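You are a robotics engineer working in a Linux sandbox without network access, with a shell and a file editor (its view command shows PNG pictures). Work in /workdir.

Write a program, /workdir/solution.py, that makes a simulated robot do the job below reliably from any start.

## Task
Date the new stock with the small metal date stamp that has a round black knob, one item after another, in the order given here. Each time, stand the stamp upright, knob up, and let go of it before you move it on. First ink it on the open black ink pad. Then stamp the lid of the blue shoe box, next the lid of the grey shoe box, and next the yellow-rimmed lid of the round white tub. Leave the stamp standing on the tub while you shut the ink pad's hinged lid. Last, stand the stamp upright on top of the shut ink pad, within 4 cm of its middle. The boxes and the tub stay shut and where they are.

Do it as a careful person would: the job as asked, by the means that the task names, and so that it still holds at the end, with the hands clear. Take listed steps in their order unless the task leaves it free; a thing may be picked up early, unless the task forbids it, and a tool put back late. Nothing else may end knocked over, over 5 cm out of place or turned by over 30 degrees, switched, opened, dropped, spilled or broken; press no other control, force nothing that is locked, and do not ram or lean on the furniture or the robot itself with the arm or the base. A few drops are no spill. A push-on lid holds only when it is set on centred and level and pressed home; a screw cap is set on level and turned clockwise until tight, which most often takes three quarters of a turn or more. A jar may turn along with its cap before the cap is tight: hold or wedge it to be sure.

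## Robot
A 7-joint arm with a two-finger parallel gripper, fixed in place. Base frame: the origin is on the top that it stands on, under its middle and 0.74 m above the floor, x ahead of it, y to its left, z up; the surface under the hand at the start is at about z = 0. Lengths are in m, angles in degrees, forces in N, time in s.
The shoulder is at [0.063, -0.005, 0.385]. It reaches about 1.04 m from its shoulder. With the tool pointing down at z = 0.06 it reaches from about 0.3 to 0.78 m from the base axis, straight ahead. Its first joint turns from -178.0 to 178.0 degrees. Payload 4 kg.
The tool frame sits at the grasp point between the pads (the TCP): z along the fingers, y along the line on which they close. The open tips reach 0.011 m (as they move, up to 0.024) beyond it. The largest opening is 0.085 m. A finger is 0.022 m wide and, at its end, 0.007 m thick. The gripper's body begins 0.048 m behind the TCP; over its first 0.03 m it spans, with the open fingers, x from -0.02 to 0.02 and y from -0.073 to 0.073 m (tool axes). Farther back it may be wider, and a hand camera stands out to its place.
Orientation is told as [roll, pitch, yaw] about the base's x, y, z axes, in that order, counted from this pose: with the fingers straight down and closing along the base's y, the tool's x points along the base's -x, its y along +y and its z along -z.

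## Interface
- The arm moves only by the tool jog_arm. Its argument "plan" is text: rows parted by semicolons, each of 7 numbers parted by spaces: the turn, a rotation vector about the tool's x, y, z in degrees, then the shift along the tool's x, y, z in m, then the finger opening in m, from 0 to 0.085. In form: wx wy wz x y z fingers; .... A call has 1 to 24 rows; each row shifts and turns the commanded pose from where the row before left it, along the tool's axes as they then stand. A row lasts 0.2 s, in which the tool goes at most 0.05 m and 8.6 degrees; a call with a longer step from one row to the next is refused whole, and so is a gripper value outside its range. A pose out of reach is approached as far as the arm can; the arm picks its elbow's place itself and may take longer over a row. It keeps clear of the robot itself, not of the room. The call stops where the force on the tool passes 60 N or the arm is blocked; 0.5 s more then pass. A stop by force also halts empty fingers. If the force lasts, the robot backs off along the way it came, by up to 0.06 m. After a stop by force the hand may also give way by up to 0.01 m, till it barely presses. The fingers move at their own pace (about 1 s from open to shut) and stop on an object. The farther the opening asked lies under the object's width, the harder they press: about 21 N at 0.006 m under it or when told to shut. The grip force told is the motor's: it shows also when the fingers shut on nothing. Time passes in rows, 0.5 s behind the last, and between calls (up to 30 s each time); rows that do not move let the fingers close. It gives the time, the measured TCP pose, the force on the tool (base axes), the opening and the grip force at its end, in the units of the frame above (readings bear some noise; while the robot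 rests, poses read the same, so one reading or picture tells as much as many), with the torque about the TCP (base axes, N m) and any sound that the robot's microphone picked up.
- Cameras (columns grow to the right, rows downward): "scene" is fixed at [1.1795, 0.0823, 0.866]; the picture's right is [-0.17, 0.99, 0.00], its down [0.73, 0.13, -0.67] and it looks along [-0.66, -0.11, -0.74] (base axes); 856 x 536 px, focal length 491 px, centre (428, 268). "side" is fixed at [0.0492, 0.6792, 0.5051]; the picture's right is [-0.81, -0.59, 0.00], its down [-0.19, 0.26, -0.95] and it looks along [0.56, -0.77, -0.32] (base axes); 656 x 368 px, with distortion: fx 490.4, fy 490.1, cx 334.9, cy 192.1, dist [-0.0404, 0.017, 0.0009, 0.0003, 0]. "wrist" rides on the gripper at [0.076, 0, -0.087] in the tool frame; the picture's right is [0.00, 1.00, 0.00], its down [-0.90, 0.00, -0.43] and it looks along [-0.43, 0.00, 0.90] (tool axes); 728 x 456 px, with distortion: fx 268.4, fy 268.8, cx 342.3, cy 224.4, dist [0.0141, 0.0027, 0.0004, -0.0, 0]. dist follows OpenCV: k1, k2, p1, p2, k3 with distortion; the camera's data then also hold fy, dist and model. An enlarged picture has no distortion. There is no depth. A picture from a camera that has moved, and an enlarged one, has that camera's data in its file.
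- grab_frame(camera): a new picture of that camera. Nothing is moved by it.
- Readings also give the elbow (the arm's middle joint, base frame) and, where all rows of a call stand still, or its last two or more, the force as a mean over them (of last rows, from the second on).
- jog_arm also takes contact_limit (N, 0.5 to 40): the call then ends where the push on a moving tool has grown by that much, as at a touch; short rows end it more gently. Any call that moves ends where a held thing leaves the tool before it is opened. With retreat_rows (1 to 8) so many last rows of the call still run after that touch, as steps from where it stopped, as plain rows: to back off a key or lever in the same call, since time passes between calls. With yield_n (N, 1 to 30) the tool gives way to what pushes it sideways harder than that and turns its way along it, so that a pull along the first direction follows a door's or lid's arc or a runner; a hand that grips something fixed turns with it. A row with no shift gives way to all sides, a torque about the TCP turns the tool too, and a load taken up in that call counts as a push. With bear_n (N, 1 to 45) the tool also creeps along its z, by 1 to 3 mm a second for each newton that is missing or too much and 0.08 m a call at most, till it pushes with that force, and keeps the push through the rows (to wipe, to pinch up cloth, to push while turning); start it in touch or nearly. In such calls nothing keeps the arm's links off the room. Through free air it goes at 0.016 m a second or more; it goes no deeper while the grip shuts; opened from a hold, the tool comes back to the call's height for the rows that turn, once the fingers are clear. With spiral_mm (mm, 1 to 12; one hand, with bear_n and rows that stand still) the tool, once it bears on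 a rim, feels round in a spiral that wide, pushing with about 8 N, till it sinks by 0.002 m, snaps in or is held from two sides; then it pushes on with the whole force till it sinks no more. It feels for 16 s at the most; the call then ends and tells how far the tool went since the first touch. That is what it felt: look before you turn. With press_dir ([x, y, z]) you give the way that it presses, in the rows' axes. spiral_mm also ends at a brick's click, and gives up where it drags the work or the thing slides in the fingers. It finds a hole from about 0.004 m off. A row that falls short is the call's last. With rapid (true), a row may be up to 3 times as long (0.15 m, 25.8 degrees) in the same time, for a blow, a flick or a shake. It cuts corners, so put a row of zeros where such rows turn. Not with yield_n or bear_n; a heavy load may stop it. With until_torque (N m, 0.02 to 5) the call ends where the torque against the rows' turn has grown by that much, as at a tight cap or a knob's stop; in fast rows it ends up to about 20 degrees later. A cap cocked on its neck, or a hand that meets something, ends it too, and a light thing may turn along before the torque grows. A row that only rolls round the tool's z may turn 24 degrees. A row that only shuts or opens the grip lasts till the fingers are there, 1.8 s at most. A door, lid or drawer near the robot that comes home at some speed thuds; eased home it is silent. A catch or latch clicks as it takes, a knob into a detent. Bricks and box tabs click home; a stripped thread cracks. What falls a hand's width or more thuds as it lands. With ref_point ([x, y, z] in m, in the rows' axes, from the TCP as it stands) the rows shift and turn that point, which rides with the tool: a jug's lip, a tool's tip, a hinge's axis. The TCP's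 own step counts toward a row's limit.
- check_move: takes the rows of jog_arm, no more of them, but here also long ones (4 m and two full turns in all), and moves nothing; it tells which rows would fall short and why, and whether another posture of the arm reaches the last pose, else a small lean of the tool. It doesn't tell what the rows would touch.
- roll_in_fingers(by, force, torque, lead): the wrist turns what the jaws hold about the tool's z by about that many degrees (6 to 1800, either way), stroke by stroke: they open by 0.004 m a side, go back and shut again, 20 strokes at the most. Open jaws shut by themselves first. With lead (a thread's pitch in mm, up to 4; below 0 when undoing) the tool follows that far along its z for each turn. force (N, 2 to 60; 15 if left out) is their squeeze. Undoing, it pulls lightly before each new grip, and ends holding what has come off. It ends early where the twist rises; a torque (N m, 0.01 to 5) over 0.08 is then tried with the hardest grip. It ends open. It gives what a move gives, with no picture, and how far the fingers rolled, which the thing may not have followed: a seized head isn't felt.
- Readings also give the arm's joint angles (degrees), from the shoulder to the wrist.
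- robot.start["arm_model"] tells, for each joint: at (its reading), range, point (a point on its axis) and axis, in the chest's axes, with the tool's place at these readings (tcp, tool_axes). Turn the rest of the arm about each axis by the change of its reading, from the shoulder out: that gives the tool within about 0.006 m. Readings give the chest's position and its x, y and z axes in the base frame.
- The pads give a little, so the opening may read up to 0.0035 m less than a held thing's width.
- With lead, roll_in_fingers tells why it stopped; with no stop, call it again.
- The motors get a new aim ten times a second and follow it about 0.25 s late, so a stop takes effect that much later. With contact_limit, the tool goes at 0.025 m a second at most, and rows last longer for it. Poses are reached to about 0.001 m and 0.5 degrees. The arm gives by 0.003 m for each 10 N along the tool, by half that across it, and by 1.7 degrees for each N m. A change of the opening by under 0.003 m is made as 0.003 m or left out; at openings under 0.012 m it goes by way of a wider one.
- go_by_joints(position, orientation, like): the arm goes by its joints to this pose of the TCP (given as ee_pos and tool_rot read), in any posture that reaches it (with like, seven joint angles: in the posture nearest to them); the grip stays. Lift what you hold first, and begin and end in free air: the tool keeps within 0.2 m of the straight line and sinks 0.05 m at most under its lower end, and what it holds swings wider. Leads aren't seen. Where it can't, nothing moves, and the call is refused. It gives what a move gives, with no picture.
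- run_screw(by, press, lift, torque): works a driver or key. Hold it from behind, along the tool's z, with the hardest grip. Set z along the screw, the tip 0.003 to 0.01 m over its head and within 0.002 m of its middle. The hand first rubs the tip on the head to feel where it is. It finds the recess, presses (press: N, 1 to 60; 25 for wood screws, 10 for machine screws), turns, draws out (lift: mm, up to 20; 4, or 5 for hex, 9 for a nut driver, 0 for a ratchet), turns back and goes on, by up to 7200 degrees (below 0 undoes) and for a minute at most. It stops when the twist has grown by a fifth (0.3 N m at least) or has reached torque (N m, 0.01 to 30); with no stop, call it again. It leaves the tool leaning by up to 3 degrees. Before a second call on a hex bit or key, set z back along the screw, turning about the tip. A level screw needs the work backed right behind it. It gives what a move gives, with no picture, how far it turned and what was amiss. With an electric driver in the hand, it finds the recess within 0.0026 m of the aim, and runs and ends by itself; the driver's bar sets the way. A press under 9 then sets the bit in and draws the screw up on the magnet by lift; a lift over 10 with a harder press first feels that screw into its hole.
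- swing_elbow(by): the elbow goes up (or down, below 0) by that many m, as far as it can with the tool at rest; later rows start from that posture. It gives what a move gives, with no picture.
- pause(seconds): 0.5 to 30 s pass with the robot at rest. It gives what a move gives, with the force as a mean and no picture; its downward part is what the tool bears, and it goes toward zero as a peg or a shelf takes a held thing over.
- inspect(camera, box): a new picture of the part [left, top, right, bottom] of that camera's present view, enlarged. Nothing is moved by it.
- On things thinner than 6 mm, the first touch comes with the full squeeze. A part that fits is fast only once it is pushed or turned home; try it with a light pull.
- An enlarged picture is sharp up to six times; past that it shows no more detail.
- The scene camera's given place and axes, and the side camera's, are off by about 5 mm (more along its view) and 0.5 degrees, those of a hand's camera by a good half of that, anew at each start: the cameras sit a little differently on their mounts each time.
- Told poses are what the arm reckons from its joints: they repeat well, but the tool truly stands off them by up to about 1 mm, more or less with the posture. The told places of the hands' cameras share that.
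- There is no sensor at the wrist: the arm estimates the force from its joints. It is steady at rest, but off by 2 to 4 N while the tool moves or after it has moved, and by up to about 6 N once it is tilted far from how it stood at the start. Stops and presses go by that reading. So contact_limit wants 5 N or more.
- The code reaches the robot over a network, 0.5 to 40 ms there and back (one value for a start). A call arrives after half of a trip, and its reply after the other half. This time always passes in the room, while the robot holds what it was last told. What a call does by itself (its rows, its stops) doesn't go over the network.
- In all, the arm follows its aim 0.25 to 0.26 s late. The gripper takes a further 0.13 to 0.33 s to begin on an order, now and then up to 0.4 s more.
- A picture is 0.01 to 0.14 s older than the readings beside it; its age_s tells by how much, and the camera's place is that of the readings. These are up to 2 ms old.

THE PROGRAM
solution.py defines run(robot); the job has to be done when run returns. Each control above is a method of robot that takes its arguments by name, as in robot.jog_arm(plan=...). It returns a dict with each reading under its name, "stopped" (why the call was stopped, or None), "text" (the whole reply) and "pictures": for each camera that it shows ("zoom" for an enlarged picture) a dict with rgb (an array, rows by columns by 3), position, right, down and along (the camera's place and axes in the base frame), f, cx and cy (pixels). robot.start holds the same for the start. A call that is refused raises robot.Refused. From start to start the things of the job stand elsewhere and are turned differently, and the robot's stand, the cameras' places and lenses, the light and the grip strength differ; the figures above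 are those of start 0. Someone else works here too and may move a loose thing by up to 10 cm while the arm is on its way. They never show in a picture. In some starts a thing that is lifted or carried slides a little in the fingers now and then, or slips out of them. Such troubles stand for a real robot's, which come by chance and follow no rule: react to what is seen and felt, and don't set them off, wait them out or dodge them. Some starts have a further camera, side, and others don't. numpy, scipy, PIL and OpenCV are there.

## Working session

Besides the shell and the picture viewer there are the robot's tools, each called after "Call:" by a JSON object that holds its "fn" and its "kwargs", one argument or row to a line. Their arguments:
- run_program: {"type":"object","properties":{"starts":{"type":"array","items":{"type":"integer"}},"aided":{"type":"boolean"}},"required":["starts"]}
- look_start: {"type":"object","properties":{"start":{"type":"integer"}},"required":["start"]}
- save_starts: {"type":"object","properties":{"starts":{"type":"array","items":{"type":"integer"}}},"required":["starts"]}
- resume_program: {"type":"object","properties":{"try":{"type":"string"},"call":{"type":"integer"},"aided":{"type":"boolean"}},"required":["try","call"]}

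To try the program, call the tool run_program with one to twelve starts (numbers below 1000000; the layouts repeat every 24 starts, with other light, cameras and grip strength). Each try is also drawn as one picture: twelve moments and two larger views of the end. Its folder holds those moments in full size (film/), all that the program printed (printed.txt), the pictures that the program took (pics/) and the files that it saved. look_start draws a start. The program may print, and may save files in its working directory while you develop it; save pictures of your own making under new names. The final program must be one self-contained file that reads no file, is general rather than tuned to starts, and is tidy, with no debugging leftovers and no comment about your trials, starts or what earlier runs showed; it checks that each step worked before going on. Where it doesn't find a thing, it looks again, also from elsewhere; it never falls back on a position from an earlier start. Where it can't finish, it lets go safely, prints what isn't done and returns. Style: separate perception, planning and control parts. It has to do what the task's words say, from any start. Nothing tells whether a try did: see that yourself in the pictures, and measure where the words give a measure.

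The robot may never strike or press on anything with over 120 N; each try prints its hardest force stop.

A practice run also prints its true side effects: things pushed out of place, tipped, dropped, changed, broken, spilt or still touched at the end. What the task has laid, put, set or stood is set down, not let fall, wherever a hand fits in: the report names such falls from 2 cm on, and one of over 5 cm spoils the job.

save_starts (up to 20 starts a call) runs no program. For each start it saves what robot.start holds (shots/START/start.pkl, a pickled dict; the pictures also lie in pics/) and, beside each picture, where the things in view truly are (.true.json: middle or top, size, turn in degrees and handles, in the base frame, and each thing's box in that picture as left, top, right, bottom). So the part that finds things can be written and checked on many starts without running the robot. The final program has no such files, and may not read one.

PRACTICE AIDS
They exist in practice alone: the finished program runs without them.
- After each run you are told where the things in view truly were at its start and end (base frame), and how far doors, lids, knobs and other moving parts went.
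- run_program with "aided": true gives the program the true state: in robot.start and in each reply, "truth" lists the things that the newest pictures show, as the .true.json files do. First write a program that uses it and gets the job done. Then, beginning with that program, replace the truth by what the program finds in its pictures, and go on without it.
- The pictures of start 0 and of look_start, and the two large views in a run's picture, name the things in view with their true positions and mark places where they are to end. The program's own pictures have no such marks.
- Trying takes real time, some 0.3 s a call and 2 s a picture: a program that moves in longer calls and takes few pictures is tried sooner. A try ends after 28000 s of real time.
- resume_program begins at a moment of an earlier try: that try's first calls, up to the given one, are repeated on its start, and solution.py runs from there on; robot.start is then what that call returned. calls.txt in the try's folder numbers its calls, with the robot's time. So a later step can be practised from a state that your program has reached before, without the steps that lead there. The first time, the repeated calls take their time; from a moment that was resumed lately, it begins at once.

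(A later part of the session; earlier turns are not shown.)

```bash
cd /workdir; cat src/5_job.py; cat dev/lying.py dev/why.py dev/ed.py dev/drop.py
```

```text
# ======================================================================================
# The job
# ======================================================================================

ROUNDS_PER_STEP = 30
KINDS = (BlueBox, GreyBox, Tub, Pad, Stamp)


def has_moved(before, after):
    """Whether a thing is too far from where it was thought to be to go on with a plan for it."""
    marks, allowed = LOOKS[type(before)].marks, 0.02
    if isinstance(before, Stamp):
        marks, allowed = np.outer([KNOB_HEIGHT, 0.03], UP), 0.007
    return np.linalg.norm(after.point(marks) - before.point(marks), axis=1).max() > allowed


class Job:
    def __init__(self, robot):
        self.kinematics = Kinematics(robot.start)
        self.arm = Arm(robot, self.kinematics)
        self.eyes = Eyes(robot, self.arm)
        self.things = self.eyes.things
        self.planner = Planner(self.kinematics, self.things, self.eyes.room)
        self.last_stamp = None
        self.bad_landings = 0

    def steps(self):
        """Each step's name, and one round of work on it that tells whether it is done."""
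        return [("find the things", self.survey),
                ("ink the stamp", self.ink_stamp),
                ("stamp the blue box", lambda: self.stand_stamp_on(BlueBox)),
                ("stamp the grey box", lambda: self.stand_stamp_on(GreyBox)),
                ("stamp the tub", lambda: self.stand_stamp_on(Tub)),
                ("shut the ink pad", self.shut_pad),
                ("stand the stamp on the shut pad", lambda: self.stand_stamp_on(Pad))]

    def persist(self, work):
        reason = "it did not work out"
        for _ in range(ROUNDS_PER_STEP):
            try:
                if work():
                    return
            except Setback as setback:
                reason = str(setback)
                self.planner.mishaps.append(self.arm.aim)
                self.recover()
        raise Unfinished(reason)

    # ---- getting about

    def travel(self, goal):
        """Go to a pose by a clear way; False, without moving, if the arm has none."""
        arm = self.arm
        route = self.planner.route(arm.frame, arm.posture, goal, arm.opening, arm.grip)
        if route:
            arm.travel(route)
        return bool(route)

    def travel_for(self, options, start_of=lambda pose: pose):
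        """Go to the start of the first option to which there is a way, and give that option."""
        for option in options:
            if self.travel(start_of(option)):
                return option
        self.go_home()
        raise Setback("there is no way to reach it")

    def go_home(self, turn=0.0):
        """Go high over the middle of the things."""
        arm = self.arm
        places = [thing.origin for thing in self.things.values() if not isinstance(thing, Box)]
        home = self.planner.home(self.kinematics.bearing(np.mean(places or [arm.pose[:3]], axis=0))
                                 + turn)
        if not self.travel(home):
            arm.shift(max(0.3 - arm.pose[2], 0.0) * UP)
            arm.shift(home[:3] - arm.pose[:3])
            arm.take_posture(self.kinematics.postures(frame_of(home)))

    def recover(self):
        """After a setback: note a lost stamp, and take the hand clear of what it is near."""
        arm = self.arm
        if arm.grip:
            if arm.holds(arm.grip.hold):
                with suppress(Setback):
                    arm.shift(0.04 * UP, contact_limit=BUMP_FORCE)
                    return
            self.last_stamp = arm.grip.stamp.placed_in(arm.frame)
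            arm.set_fingers(arm.grip.hold.opening)
            arm.rest(1.5)
        if arm.pose[2] < 0.25:
            arm.back_off(0.06)
        arm.set_fingers(READY_OPENING)

    # ---- looking

    def survey(self):
        """Find all five things, from more places if need be, and measure the ink pad."""
        for turn in (0.0, 25.0, -25.0):
            self.go_home(turn)
            self.eyes.discover(self.eyes.all_views())
            self.eyes.review("wrist")
            missing = [kind.label for kind in KINDS if kind not in self.things]
            if not missing:
                self.planner.note_table()
                self.inspect_pad()
                return True
        raise Unfinished("not found: " + ", ".join(missing))

    def examine(self, candidate):
        """Measure a thing from close by, from several sides if need be: (confidence, thing)."""
        best = 0.0, candidate
        distance = 0.21 + (LOOKS[type(candidate)].extent - LOOKS[Stamp].extent)
        for pose in self.planner.viewpoints(candidate, distance, 3):
            if best[0] < SURE and self.travel(pose):
                best = ranked([best, self.eyes.measure(best[1] if best[0] > LIKELY else candidate)])[0]
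        return best

    def find(self, last):
        """Look for a thing where it was last, then farther off, from one place after another."""
        kind = type(last)
        if not self.arm.grip:
            self.arm.set_fingers(WIDE_OPEN)
        below = replace(last, origin=last.origin * [1.0, 1.0, 0.0])
        rounds = [(pose, near(last, 0.3)) for pose in self.planner.viewpoints(below, 0.42, 3)]
        rounds += [(pose, self.eyes.within_reach) for thing in self.things.values()
                   for pose in self.planner.viewpoints(thing, 0.42, 1)]
        examined = []
        for pose, allowed in rounds:
            self.travel(pose)
            views = [self.eyes.review("wrist"), *map(self.eyes.view, self.eyes.fixed_cameras)]
            for _, candidate in self.eyes.candidates(last, views, allowed, 6)[:4]:
                if all(level_distance(middle_of(candidate), middle_of(other)) > 0.04
                       for _, other in examined):
                    examined.append(self.examine(candidate))
                    if examined[-1][0] > SURE:
                        break
            if examined and ranked(examined)[0][0] > LIKELY:
                self.things[kind] = ranked(examined)[0][1]
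                return
        raise Unfinished(f"the {kind.label} is nowhere to be seen")

    def locate(self, kind):
        """Measure a thing from where the hand is or, failing that, search for it."""
        known = self.things[kind]
        if not self.eyes.sight(kind):
            if kind is Stamp:
                self.last_stamp = self.things.pop(Stamp)
            self.find(known)

    def still_there(self, kind):
        """Measure a thing anew; True, with the hand as it was, if the plan for it still holds."""
        before, pose, opening = self.things[kind], self.arm.pose, self.arm.opening
        if self.planner.sees(pose, before):
            self.locate(kind)
        if has_moved(before, self.things[kind]):
            return False
        if not self.arm.is_at(frame_of(pose)):
            self.travel_for([pose])
        if not self.arm.grip:
            self.arm.set_fingers(opening)
        return True

    def inspect_pad(self):
        self.travel_for(self.planner.viewpoints(self.things[Pad], 0.27, 4))
        self.locate(Pad)
        self.eyes.measure_lid()

    # ---- the stamp

    def ink_stamp(self):
        if self.things[Pad].shut:
            self.inspect_pad()
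            raise Setback("the ink pad is not open")
        return self.stand_stamp_on(Pad) and not self.things[Pad].shut

    def stand_stamp_on(self, kind):
        if not self.arm.grip:
            self.take_stamp(kind)
        return bool(self.arm.grip) and self.put_stamp(kind)

    def take_stamp(self, kind):
        """Take the stamp, or slide it to where that can be done."""
        arm = self.arm
        if Stamp not in self.things:
            self.find(self.last_stamp)
        self.eyes.review("scene")
        arm.set_fingers(READY_OPENING)
        planned_for = self.things[Stamp]
        try:
            move = self.travel_for(self.planner.picks(kind, arm.pose),
                                   lambda move: backed_off(move.pose, LOOK_DISTANCE))
        except Setback:
            self.last_stamp = self.things.pop(Stamp)
            raise
        if not self.still_there(Stamp):
            return
        stamp = self.last_stamp = self.things[Stamp]
        part = (move.hold.height if move.hold else 0.03) * UP
        pose = shifted(move.pose, stamp.point(part) - planned_for.point(part)
                       + 0.006 * move.from_above * UP)
        arm.set_fingers(move.hold.opening if move.hold else 0.0)
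        arm.move([backed_off(pose, 0.04)], 0.02)
        del self.things[Stamp]
        arm.move([pose], 0.005, contact_limit=BUMP_FORCE)
        if move.hold:
            self.grasp(Grip.at(pose, move.hold, stamp))
        else:
            self.slide(move)

    def grasp(self, grip):
        arm = self.arm
        arm.set_fingers(0.0)
        if not arm.holds(grip.hold):
            arm.set_fingers(grip.hold.opening)
            raise Setback("the fingers missed the stamp")
        arm.grip, self.bad_landings = grip, 0
        if not self.last_stamp.upright:
            arm.shift(self.planner.way_out(arm.frame, grip), 0.005, contact_limit=BUMP_FORCE)

    def slide(self, move):
        arm = self.arm
        self.planner.slides_tried.append((self.last_stamp.body, unit(move.slide)))
        self.planner.mishaps += [move.pose] * 2
        if move.from_above:
            if not arm.touch_down(0.02, 0.002):
                raise Setback("the fingers missed the stamp")
            arm.jog([arm.frame.moved(-DRAG_PRESS * UP)])
        start = arm.frame.origin
        arm.shift(move.slide, 0.005, contact_limit=BUMP_FORCE if move.from_above else TOUCH_FORCE)
        self.last_stamp = self.last_stamp.moved(arm.frame.origin - start)
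        arm.shift(0.01 * (UP if move.from_above else -unit(move.slide)))
        arm.back_off(LOOK_DISTANCE)

    def put_stamp(self, kind):
        """Put the held stamp on the target, or at a stopover; True if it stands on the target.
        A stamp that keeps landing amiss has turned in the fingers, and is put down to be retaken."""
        arm = self.arm
        moves = self.planner.placings(arm.grip, kind if self.bad_landings < 2 else None, arm.pose)
        options = ((move, stop) for move in moves for stop in self.first_stops(move, kind))
        move, _ = self.travel_for(options, lambda option: option[1])
        place = move.pose
        if move.on_target:
            planned_for = self.things[kind]
            self.locate(kind)
            shift = self.things[kind].origin - planned_for.origin
            if np.linalg.norm(shift) > 0.02:
                return False
            place = shifted(place, shift)
            self.travel_for([shifted(place, HOVER_HEIGHT * UP)])
        self.set_down(place, 0.010 if move.on_target else 0.05)
        if self.planner.sees(arm.pose, self.things[Stamp]):
            self.locate(Stamp)
        self.eyes.review("wrist")
        return move.on_target and self.things[kind].bears(self.things[Stamp])

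    def first_stops(self, move, kind):
        if move.on_target:
            return self.planner.lookouts(move.pose, self.arm.grip, self.things[kind])
        return [shifted(move.pose, HOVER_HEIGHT * UP)]

    def set_down(self, place, overshoot):
        """Lower the stamp until it bears on something, and let go. It touches early where it has
        slid down in the fingers; that counts once a second touch agrees."""
        arm, grip = self.arm, self.arm.grip
        touched = arm.touch_down(arm.pose[2] - place[2] + overshoot)
        if touched and arm.pose[2] > place[2] + 0.008:
            touched = arm.shift(0.006 * UP) and arm.touch_down(0.014, 0.002)
        if not touched:
            self.bad_landings += 1
            raise Setback("the stamp did not come to rest where it should")
        self.things[Stamp] = grip.stamp.placed_in(frame_of(place))
        arm.set_fingers(grip.hold.opening)
        arm.move([backed_off(arm.pose, LOOK_DISTANCE)], 0.02)

    # ---- the lid

    def shut_pad(self):
        arm = self.arm
        self.eyes.review("scene")
        self.inspect_pad()
        pad = self.things[Pad]
        if pad.shut:
            return True
        far_back = pad.lid_angle > LID_FAR_BACK
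        arm.set_fingers(READY_OPENING)
        paths = self.planner.lid_lifts() if far_back else self.planner.lid_sweeps(arm.pose)
        path = self.travel_for(paths, lambda path: path[0])
        if self.still_there(Pad):
            work = self.raise_lid if far_back else self.lower_lid
            work(shifted(path[1:], self.things[Pad].origin - pad.origin))
            arm.set_fingers(READY_OPENING)
        return False

    def raise_lid(self, path):
        arm = self.arm
        arm.set_fingers(RIM_OPENING)
        arm.move(path[:2], 0.005, contact_limit=BUMP_FORCE)
        arm.set_fingers(0.0)
        arm.follow(map(frame_of, path[2:]), 0.005, contact_limit=BUMP_FORCE)
        arm.set_fingers(RIM_OPENING)
        self.things[Pad] = replace(self.things[Pad], lid_angle=LID_RAISED)
        arm.back_off(0.06)

    def lower_lid(self, path):
        arm = self.arm
        arm.set_fingers(0.0)
        arm.move(path, 0.005, contact_limit=BUMP_FORCE)
        arm.touch_down(0.020, 0.001)
        self.things[Pad] = replace(self.things[Pad], lid_angle=0.0)
        arm.move([shifted(arm.pose, 0.08 * UP)], 0.02)

    # ---- the end

    def empty_hand(self):
        if self.arm.grip:
            self.put_stamp(None)
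        return not self.arm.grip

    def withdraw(self):
        """Put down what is still held, and take the hand clear."""
        arm = self.arm
        with suppress(Unfinished, Setback):
            self.persist(self.empty_hand)
        if arm.grip:
            with suppress(Setback):
                arm.touch_down(arm.pose[2])
            arm.set_fingers(arm.grip.hold.opening)
            arm.back_off(LOOK_DISTANCE)
        arm.shift(0.08 * UP)


def run(robot):
    job = Job(robot)
    steps = job.steps()
    try:
        while steps:
            job.persist(steps[0][1])
            steps.pop(0)
    except Exception as reason:
        print(f"Not done: {', '.join(name for name, _ in steps)} ({reason}).")
    with suppress(Setback, robot.Refused):
        job.withdraw()
import sys
args=sys.argv[1:]; __name__='x'
exec(open('dev/offline_plan.py').read())
import os
HARD=int(os.environ.get('HARD',0))
if os.environ.get('NOBANK'): BANKS=np.zeros(1)
if os.environ.get('NODRAG'): Planner.drag_starts=lambda s:[]
def sample(j,rng):
    T=j.things; order=[Pad,BlueBox,GreyBox,Tub,Pad]
    while True:
        i=rng.integers(4); a,b=T[order[i]].origin,T[order[i+1]].origin
        p=a+(b-a)*rng.uniform()+np.r_[rng.normal(0,.045,2),0]
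        side=rng.uniform()<.15
        ax=turned('z',rng.uniform(0,360))@turned('x',90. if side else 88.)@turned('z',90. if side else 0.)
        others=[t for k,t in T.items() if k is not Stamp]
        lev=float(level_under(p,others))
        if 0<lev<.05: continue
        st=Stamp(p-ax@[0,0,.03],ax); sk=st.point(STAMP_SKIN); st=st.moved((lev-sk[:,2].min()+.0005)*UP)
        if gaps(st.point(STAMP_SKIN),solids_of(others)).min()<0: continue
        if HARD and not lev:
            way=turned('z',rng.uniform(0,360))[:,0]; d=0
            while gaps(st.moved((d+.002)*way+.004*UP).point(STAMP_SKIN),solids_of(others)+j.planner.solids()[:1]).min()>0.001 and d<.1: d+=.002
            if d>=.1: continue
            st=st.moved(d*way)
        if HARD and lev: continue
        return st,order[i+1],lev
def simulate(j,st,kind):
    pl,K=j.planner,j.kinematics; j.things[Stamp]=st; pl.slides_tried.clear()
    hand=pl.home(K.bearing(st.origin)); post=K.postures(frame_of(hand)); out=''
    def go(goal,op,grip):
        nonlocal hand,post
        r=pl.route(frame_of(hand),post,goal,op,grip)
        if r: hand,post=goal,r.last
        return bool(r)
    for _ in range(10):
        mv=next((m for m in pl.picks(kind,hand) if go(backed_off(m.pose,.1),READY_OPENING,None)),None)
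        if mv is None: return out+' NOPICK'
        if mv.slide is not None:
            pl.slides_tried.append((j.things[Stamp].body,unit(mv.slide))); j.things[Stamp]=j.things[Stamp].moved(mv.slide); out+=(' drag%d' if mv.from_above else ' push%d')%(100*np.linalg.norm(mv.slide)); hand=backed_off(shifted(mv.pose,mv.slide),.1); continue
        hand=mv.pose; post=min(K.postures(frame_of(hand)),flipped(K.postures(frame_of(hand))),key=lambda q:np.abs(q-post).sum())
        g=Grip.at(mv.pose,mv.hold,j.things.pop(Stamp))
        if not st.upright: hand=shifted(hand,pl.way_out(frame_of(hand),g))
        pc=next((m for m in pl.placings(g,kind,hand) if go(shifted(m.pose,HOVER_HEIGHT*UP),0.,g)),None)
        if pc is None: return out+' NOPLACE'
        j.things[Stamp]=g.stamp.placed_in(frame_of(pc.pose)); hand=backed_off(pc.pose,.1)
        if pc.on_target: return out+' L%d ok'%mv.pose[4]
        out+=' %s%d '%('L' if mv.hold.on_knob else 'B',mv.pose[4])+('stand' if j.things[Stamp].upright else 'lay')
    return out+' LOOP'
if args and args[0]!='-':
  for n in range(int(args[0]),int(args[1])):
    j,_=setup(n); rng=np.random.default_rng(n)
    for c in range(int(args[2])):
        st,kind,lev=sample(j,rng); t0=time.time()
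        wall=np.min([s.distance(st.point(STAMP_SKIN)).min() for s in solids_of([t for k,t in j.things.items() if k is not Stamp and (lev==0)])] or [9])
        print(n,c,kind.__name__,np.round(st.knob,2).tolist(),'r%.2f'%level_distance(st.knob,SH),'dir%d'%wrapped(direction_of(st.axes[:,2])-j.kinematics.bearing(st.knob)),'wall%d'%(1000*wall),simulate(j,st,kind),'%.0fs'%(time.time()-t0),flush=True)
import sys
cases=[tuple(map(int,a.split(':'))) for a in sys.argv[1:]]; sys.argv=['x','-']
exec(open('dev/lying.py').read())
for n,c in cases:
    j,_=setup(n); rng=np.random.default_rng(n)
    for _ in range(c+1): st,kind,lev=sample(j,rng)
    pl=j.planner; j.things[Stamp]=st
    lengths=np.arange(0.02,0.27,0.02); ways=turned('z',np.arange(0,360,15))@j.things[GreyBox].axes[:,0]
    W=pl.worth_of_shifts(lengths[:,None,None]*ways).T
    print(n,c,' '.join('%d:%dcm/%d'%(direction_of(w),2*np.isfinite(x).sum(),len(pl.push_starts(w))) for w,x in zip(ways,W) if np.isfinite(x[0])))
    S=pl.slides(); hand=pl.home(j.kinematics.bearing(st.origin)); post=j.kinematics.postures(frame_of(hand))
    print('   slides',len(S),'routes',sum(bool(pl.route(frame_of(hand),post,backed_off(m.pose,.1),READY_OPENING,None)) for m in S[:10]))
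def edit(p,pairs):
    p='/workdir/src/'+p; s=open(p).read()
    for a,b in pairs:
        if isinstance(a,tuple):
            assert s.count(a[0])==1,(p,a[0],s.count(a[0]))
            i=s.index(a[0]); j=s.index(a[1],i) if a[1] else len(s); s=s[:i]+b+s[j:]
        else:
            assert s.count(a)==1,(p,a,s.count(a)); s=s.replace(a,b)
    open(p,'w').write(s)

DROPS=4
def _steps(self):
    arm=self.arm; robot=arm.robot; rng=np.random.default_rng(int(abs(robot.start['pictures']['scene']['position'][0])*1e6)%100000+SEED); order=[Pad,BlueBox,GreyBox,Tub,Pad]
    def make(i):
        state={}
        def work():
            kind=order[i+1]
            if not state:
                if not arm.grip:
                    self.take_stamp(kind); return False
                T=self.things; a,b=T[order[i]].origin,T[kind].origin
                for _ in range(60):
                    p=a+(b-a)*rng.uniform(.1,.9)+np.r_[rng.normal(0,.02,2),0]
                    pose=np.r_[p[:2],rng.uniform(.235,.27),self.kinematics.bearing(p)+rng.uniform(-50,50),arm.grip.lean+rng.uniform(-25,25),0]
                    if np.isfinite(self.planner.cost(pose[None],.03,self.planner.solids())[0]) and self.travel(pose): break
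                state['t']=arm.reading['clock']; v=arm.frame.axes.T@unit(b-a)*.015
                robot.jog_arm(plan='; '.join('0 0 0 %.4f %.4f %.4f 0.04'%tuple(v) for _ in range(5)))
                robot.log('DROP',i,np.round(pose,3).tolist())
                arm.order(robot.jog_arm,plan='0 0 0 0 0 0 0')
            done=self.stand_stamp_on(kind)
            if done: print('   OK',kind.__name__,'after %.0f s'%(arm.reading['clock']-state['t']),'call',robot.n)
            return done
        return work
    return [('survey',self.survey)]+[('drop%d'%k,make(int(rng.integers(4)))) for k in range(DROPS)]
Job.steps=_steps
ROUNDS_PER_STEP=12
def extra_traces(trace,tap):
    f=Job.find
    def find(self,last):
        f(self,last)
        if isinstance(last,Stamp): print('   found',brief(self.things[Stamp],tap),'call',tap.n)
    Job.find=find
```

```bash
cd /workdir; cat src/1_basics.py
```

```text
"""Ink a date stamp, stamp two shoe boxes and a tub, shut the ink pad, park the stamp on it.

The parts, in this order: shapes, perception, planning, control, and the job itself.
Lengths are in m and angles in degrees. A hand pose is an array (x, y, z, heading, lean, bank):
the fingers lean from straight down toward the heading, which is also the side of the hand
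that its camera is on, and the bank tips the line on which they close out of the level.
"""
import itertools
from contextlib import suppress
from dataclasses import dataclass, field, replace
from functools import cached_property, lru_cache

import cv2
import numpy as np
from scipy import ndimage
from scipy.spatial import ConvexHull
from scipy.spatial.transform import Rotation

# ======================================================================================
# Shapes
# ======================================================================================

UP = np.array([0.0, 0.0, 1.0])

STAMP_HEIGHT = 0.081
STAMP_BODY = ((-0.024, -0.013, 0.004), (0.024, 0.013, 0.036))
KNOB_HEIGHT = 0.070
KNOB_RADIUS = 0.015

PAD_HALF = (0.055, 0.036)
PAD_TRAY_TOP = 0.008
PAD_FELT_TOP = 0.013
PAD_HINGE = np.array([0.0, 0.036, 0.008])
LID_THICKNESS = 0.008

BOX_HALF = (0.160, 0.100)
BOX_TOP = 0.120
TUB_RADIUS = 0.059
TUB_TOP = 0.111

HAND_CAMERA = np.array([0.076, 0.0, -0.087])
ROBOT_STAND = ((-0.07, -0.13, 0.0), (0.14, 0.245, 0.105))


class Unfinished(Exception):
    """A step of the job cannot be done."""


class Setback(Exception):
    """A move did not go as planned; the step can be taken up again."""


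def wrapped(angle):
    return (np.asarray(angle) + 180.0) % 360.0 - 180.0


def unit(vectors):
    return vectors / np.maximum(np.linalg.norm(vectors, axis=-1, keepdims=True), 1e-12)


def turned(axis, angle):
    """Rotation matrices about the 'x', 'y' or 'z' axis, for one angle or an array of them."""
    cos, sin = np.cos(np.radians(angle)), np.sin(np.radians(angle))
    i = "xyz".index(axis)
    j, k = (i + 1) % 3, (i + 2) % 3
    matrix = np.zeros(np.shape(angle) + (3, 3))
    matrix[..., i, i] = 1.0
    matrix[..., j, j] = matrix[..., k, k] = cos
    matrix[..., k, j], matrix[..., j, k] = sin, -sin
    return matrix


def direction_of(vector):
    return np.degrees(np.arctan2(vector[..., 1], vector[..., 0]))


def level_distance(first, second):
    return np.linalg.norm(first[..., :2] - second[..., :2], axis=-1)


def grid_points(xs, ys, z):
    return np.stack(np.meshgrid(xs, ys, [z], indexing="ij"), axis=-1)[:, :, 0]


def corners(low, high):
    return np.array(list(itertools.product(*zip(low, high))))


def hand_poses(points, heading=0.0, lean=0.0, bank=0.0):
    """One hand pose or an array of them, from parts that broadcast together."""
    return np.stack(np.broadcast_arrays(*np.moveaxis(points, -1, 0), heading, lean, bank), axis=-1)


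def listed(poses):
    return poses.reshape(-1, 6)


def hand_axes(poses):
    """The tool's x, y and z axes, as columns, of one hand pose or an array of them."""
    return (turned("z", poses[..., 3]) @ turned("y", -poses[..., 4])
            @ turned("x", 180.0 + poses[..., 5]))


def shifted(poses, shift):
    result = np.array(poses, float)
    result[..., :3] += shift
    return result


def backed_off(poses, distance):
    return shifted(poses, -distance * hand_axes(poses)[..., 2])


def finger_reach(opening):
    """How far the fingertips stand out beyond the grasp point."""
    return float(np.interp(opening, [0.0, 0.03, 0.06, 0.085], [0.024, 0.022, 0.018, 0.011]))


def hand_parts(opening):
    """The hand as convex parts in the tool frame, the two fingers first."""
    gap, tip = opening / 2, finger_reach(opening)
    finger = np.vstack([corners((-0.011, gap, tip - 0.039), (0.011, gap + 0.007, tip)),
                        corners((-0.008, gap, tip - 0.039), (0.008, gap + 0.014, tip - 0.007))])
    links = np.vstack([corners((-0.020, gap, tip - 0.052), (0.020, gap + 0.030, tip - 0.038)),
                       corners((-0.020, 0.008, -0.088), (0.020, 0.060 + 0.3 * gap, -0.066))])
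    palm = corners((-0.020, -0.042, -0.100), (0.020, 0.042, -0.048))
    plug = corners((-0.058, -0.018, -0.122), (-0.030, 0.018, -0.082))
    camera = corners((0.062, -0.015, -0.118), (0.098, 0.015, -0.082))
    sensor = corners((0.030, -0.046, -0.170), (0.076, 0.046, -0.142))
    ring = turned("z", np.arange(0, 360, 45)) @ [0.046, 0.0, 0.0]
    barrel = np.vstack([0.9 * ring - 0.100 * UP, ring - 0.340 * UP])
    mirror = np.array([1.0, -1.0, 1.0])
    return [finger, finger * mirror, links, links * mirror, palm, plug, camera, sensor, barrel]


class Mesh:
    """A convex part: its face planes, and short pieces of its edges."""

    def __init__(self, vertices, spacing):
        hull = ConvexHull(vertices)
        self.planes = np.unique(hull.equations.round(6), axis=0)
        pieces = []
        for face, (simplex, neighbours) in enumerate(zip(hull.simplices, hull.neighbors)):
            for opposite, other in enumerate(neighbours):
                normals = hull.equations[[face, other], :3]
                if other > face and normals[0] @ normals[1] < 0.9999:
                    start, end = vertices[np.delete(simplex, opposite)]
                    count = int(np.ceil(np.linalg.norm(end - start) / spacing))
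                    step = (end - start) / count
                    pieces += [(start + (i + 0.5) * step, step, *normals) for i in range(count)]
        self.vertices = vertices
        self.points, self.steps, *self.normals = np.array(pieces).transpose(1, 0, 2)
        self.sharp = (self.normals[0] * self.normals[1]).sum(axis=1) < 0.5

    def edges_seen_from(self, eye):
        first, second = (((eye - self.points) * normal).sum(axis=1) > 0
                         for normal in self.normals)
        seen = (first != second) | (first & self.sharp)
        return self.points[seen], self.steps[seen]

    def hides(self, eye, points):
        """Which of the points the part hides from the eye."""
        height = self.planes[:, :3] @ eye + self.planes[:, 3] + 0.0003
        slope = (points - eye) @ self.planes[:, :3].T
        crossing = -height / np.where(np.abs(slope) < 1e-12, 1e-12, slope)
        entry = np.where(slope < 0, crossing, 0.0).max(axis=1)
        return entry < np.where(slope >= 0, crossing, 1.0).min(axis=1).clip(max=1.0)


def skin_of(parts, spacing):
    """Points on the corners and edges of convex parts."""
    points = np.vstack([*parts, *(Mesh(part, spacing).points for part in parts)])
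    return points[np.unique(np.round(points / 0.005), axis=0, return_index=True)[1]]


STAMP_SKIN = skin_of([corners(*STAMP_BODY), corners((-0.021, -0.006, 0.0), (0.021, 0.006, 0.004)),
                      corners((-0.007, -0.007, 0.036), (0.007, 0.007, STAMP_HEIGHT))], 0.012)
STAMP_SKIN = np.vstack([STAMP_SKIN,
                        turned("z", np.arange(0, 360, 30)) @ [KNOB_RADIUS, 0.0, KNOB_HEIGHT]])


@dataclass(frozen=True)
class Solid:
    """A block that the hand keeps clear of; `rounding` rounds its upright edges."""
    origin: np.ndarray
    axes: np.ndarray
    low: tuple
    high: tuple
    rounding: float = 0.0

    def distance(self, points):
        low, high = np.array(self.low), np.array(self.high)
        beyond = np.abs((points - self.origin) @ self.axes - (low + high) / 2) - (high - low) / 2
        flat = beyond[..., :2] + self.rounding
        sideways = (np.linalg.norm(np.maximum(flat, 0), axis=-1)
                    + np.minimum(flat.max(axis=-1), 0) - self.rounding)
        upward = beyond[..., 2]
        return (np.hypot(np.maximum(sideways, 0), np.maximum(upward, 0))
                + np.minimum(np.maximum(sideways, upward), 0))


def gaps(points, solids):
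    """How far each point is from the table and the solids."""
    return np.min([points[..., 2], *(solid.distance(points) for solid in solids)], axis=0)


@dataclass(frozen=True)
class Thing:
    """Where a thing is: the middle of its foot and its axes."""
    origin: np.ndarray
    axes: np.ndarray = field(default_factory=lambda: np.eye(3))

    def point(self, local):
        return self.origin + np.asarray(local) @ self.axes.T

    def local(self, points):
        return (points - self.origin) @ self.axes

    def placed_in(self, frame):
        return replace(self, origin=frame.point(self.origin), axes=frame.axes @ self.axes)

    def relative_to(self, frame):
        return replace(self, origin=frame.local(self.origin), axes=frame.axes.T @ self.axes)

    def moved(self, shift):
        return replace(self, origin=self.origin + shift)

    def block(self, low, high, rounding=0.0):
        return Solid(self.origin, self.axes, low, high, rounding)


def frame_of(poses):
    return Thing(poses[..., :3], hand_axes(poses))


def tool_frame(reading):
    turn = Rotation.from_euler("xyz", reading["tool_rot"], degrees=True).as_matrix()
    return Thing(np.array(reading["ee_pos"]), turn @ np.diag([-1.0, 1.0, -1.0]))


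def solids_of(things):
    return [solid for thing in things for solid in thing.solids()]


def level_under(points, things):
    """The height of the surface on which something would rest at each point."""
    level = np.zeros(points.shape[:-1])
    for thing in things:
        inside = thing.solids()[0].distance(points * [1.0, 1.0, 0.0] + 0.006 * UP) < -0.005
        level = np.where(inside, thing.top, level)
    return level


class Fingers(Thing):
    """The pads of the wide open fingers, in the tool frame."""


class Target(Thing):
    """A thing to stand the stamp on. `top` is its height, `leeway` how far from its middle the
    stamp may be aimed, and `face` the half axes of the oval in which it has to stand."""

    def bears(self, stamp):
        foot = self.local(stamp.origin)
        return (stamp.upright and abs(foot[2] - self.top) < 0.005
                and np.linalg.norm(foot[:2] / self.face) < 1.0)


class Box(Target):
    top = BOX_TOP
    leeway = 0.06
    face = (0.135, 0.080)

    def solids(self):
        return [self.block((-BOX_HALF[0], -BOX_HALF[1], 0.0), (*BOX_HALF, BOX_TOP))]


class BlueBox(Box):
    label = "blue box"


class GreyBox(Box):
    label = "grey box"


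class Tub(Target):
    label = "tub"
    top = TUB_TOP
    leeway = 0.02
    face = (0.040, 0.040)

    def solids(self):
        radius = TUB_RADIUS
        return [self.block((-radius, -radius, 0.0), (radius, radius, TUB_TOP), radius)]


@dataclass(frozen=True)
class Pad(Target):
    """The ink pad, hinged along its +y edge; `lid_angle` is 0 when it is shut."""
    lid_angle: float = 0.0
    label = "ink pad"
    face = (0.032, 0.024)

    @property
    def shut(self):
        return self.lid_angle < 15.0

    @property
    def top(self):
        return PAD_TRAY_TOP + LID_THICKNESS if self.shut else PAD_FELT_TOP

    @property
    def leeway(self):
        return 0.012 if self.shut else 0.004

    def lid(self):
        """The lid's frame: on the hinge, -y toward its free edge, z out of its outer face."""
        return Thing(self.point(PAD_HINGE), self.axes @ turned("x", -self.lid_angle))

    def solids(self):
        length, width = PAD_HALF
        return [self.block((-length, -width, 0.0), (length, width, PAD_FELT_TOP)),
                self.lid().block((-length, -2 * width, 0.0), (length, 0.0, LID_THICKNESS))]


class Stamp(Thing):
    label = "stamp"

    @property
    def knob(self):
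        return self.point(KNOB_HEIGHT * UP)

    @property
    def body(self):
        return self.point(np.mean(STAMP_BODY, axis=0))

    @property
    def tilt(self):
        return float(np.degrees(np.arccos(np.clip(self.axes[2, 2], -1.0, 1.0))))

    @property
    def upright(self):
        return self.tilt < 6.0

    def solids(self):
        low, high = STAMP_BODY
        radius = KNOB_RADIUS
        return [self.block((*low[:2], 0.0), high),
                self.block((-radius, -radius, high[2]), (radius, radius, STAMP_HEIGHT), radius)]
```

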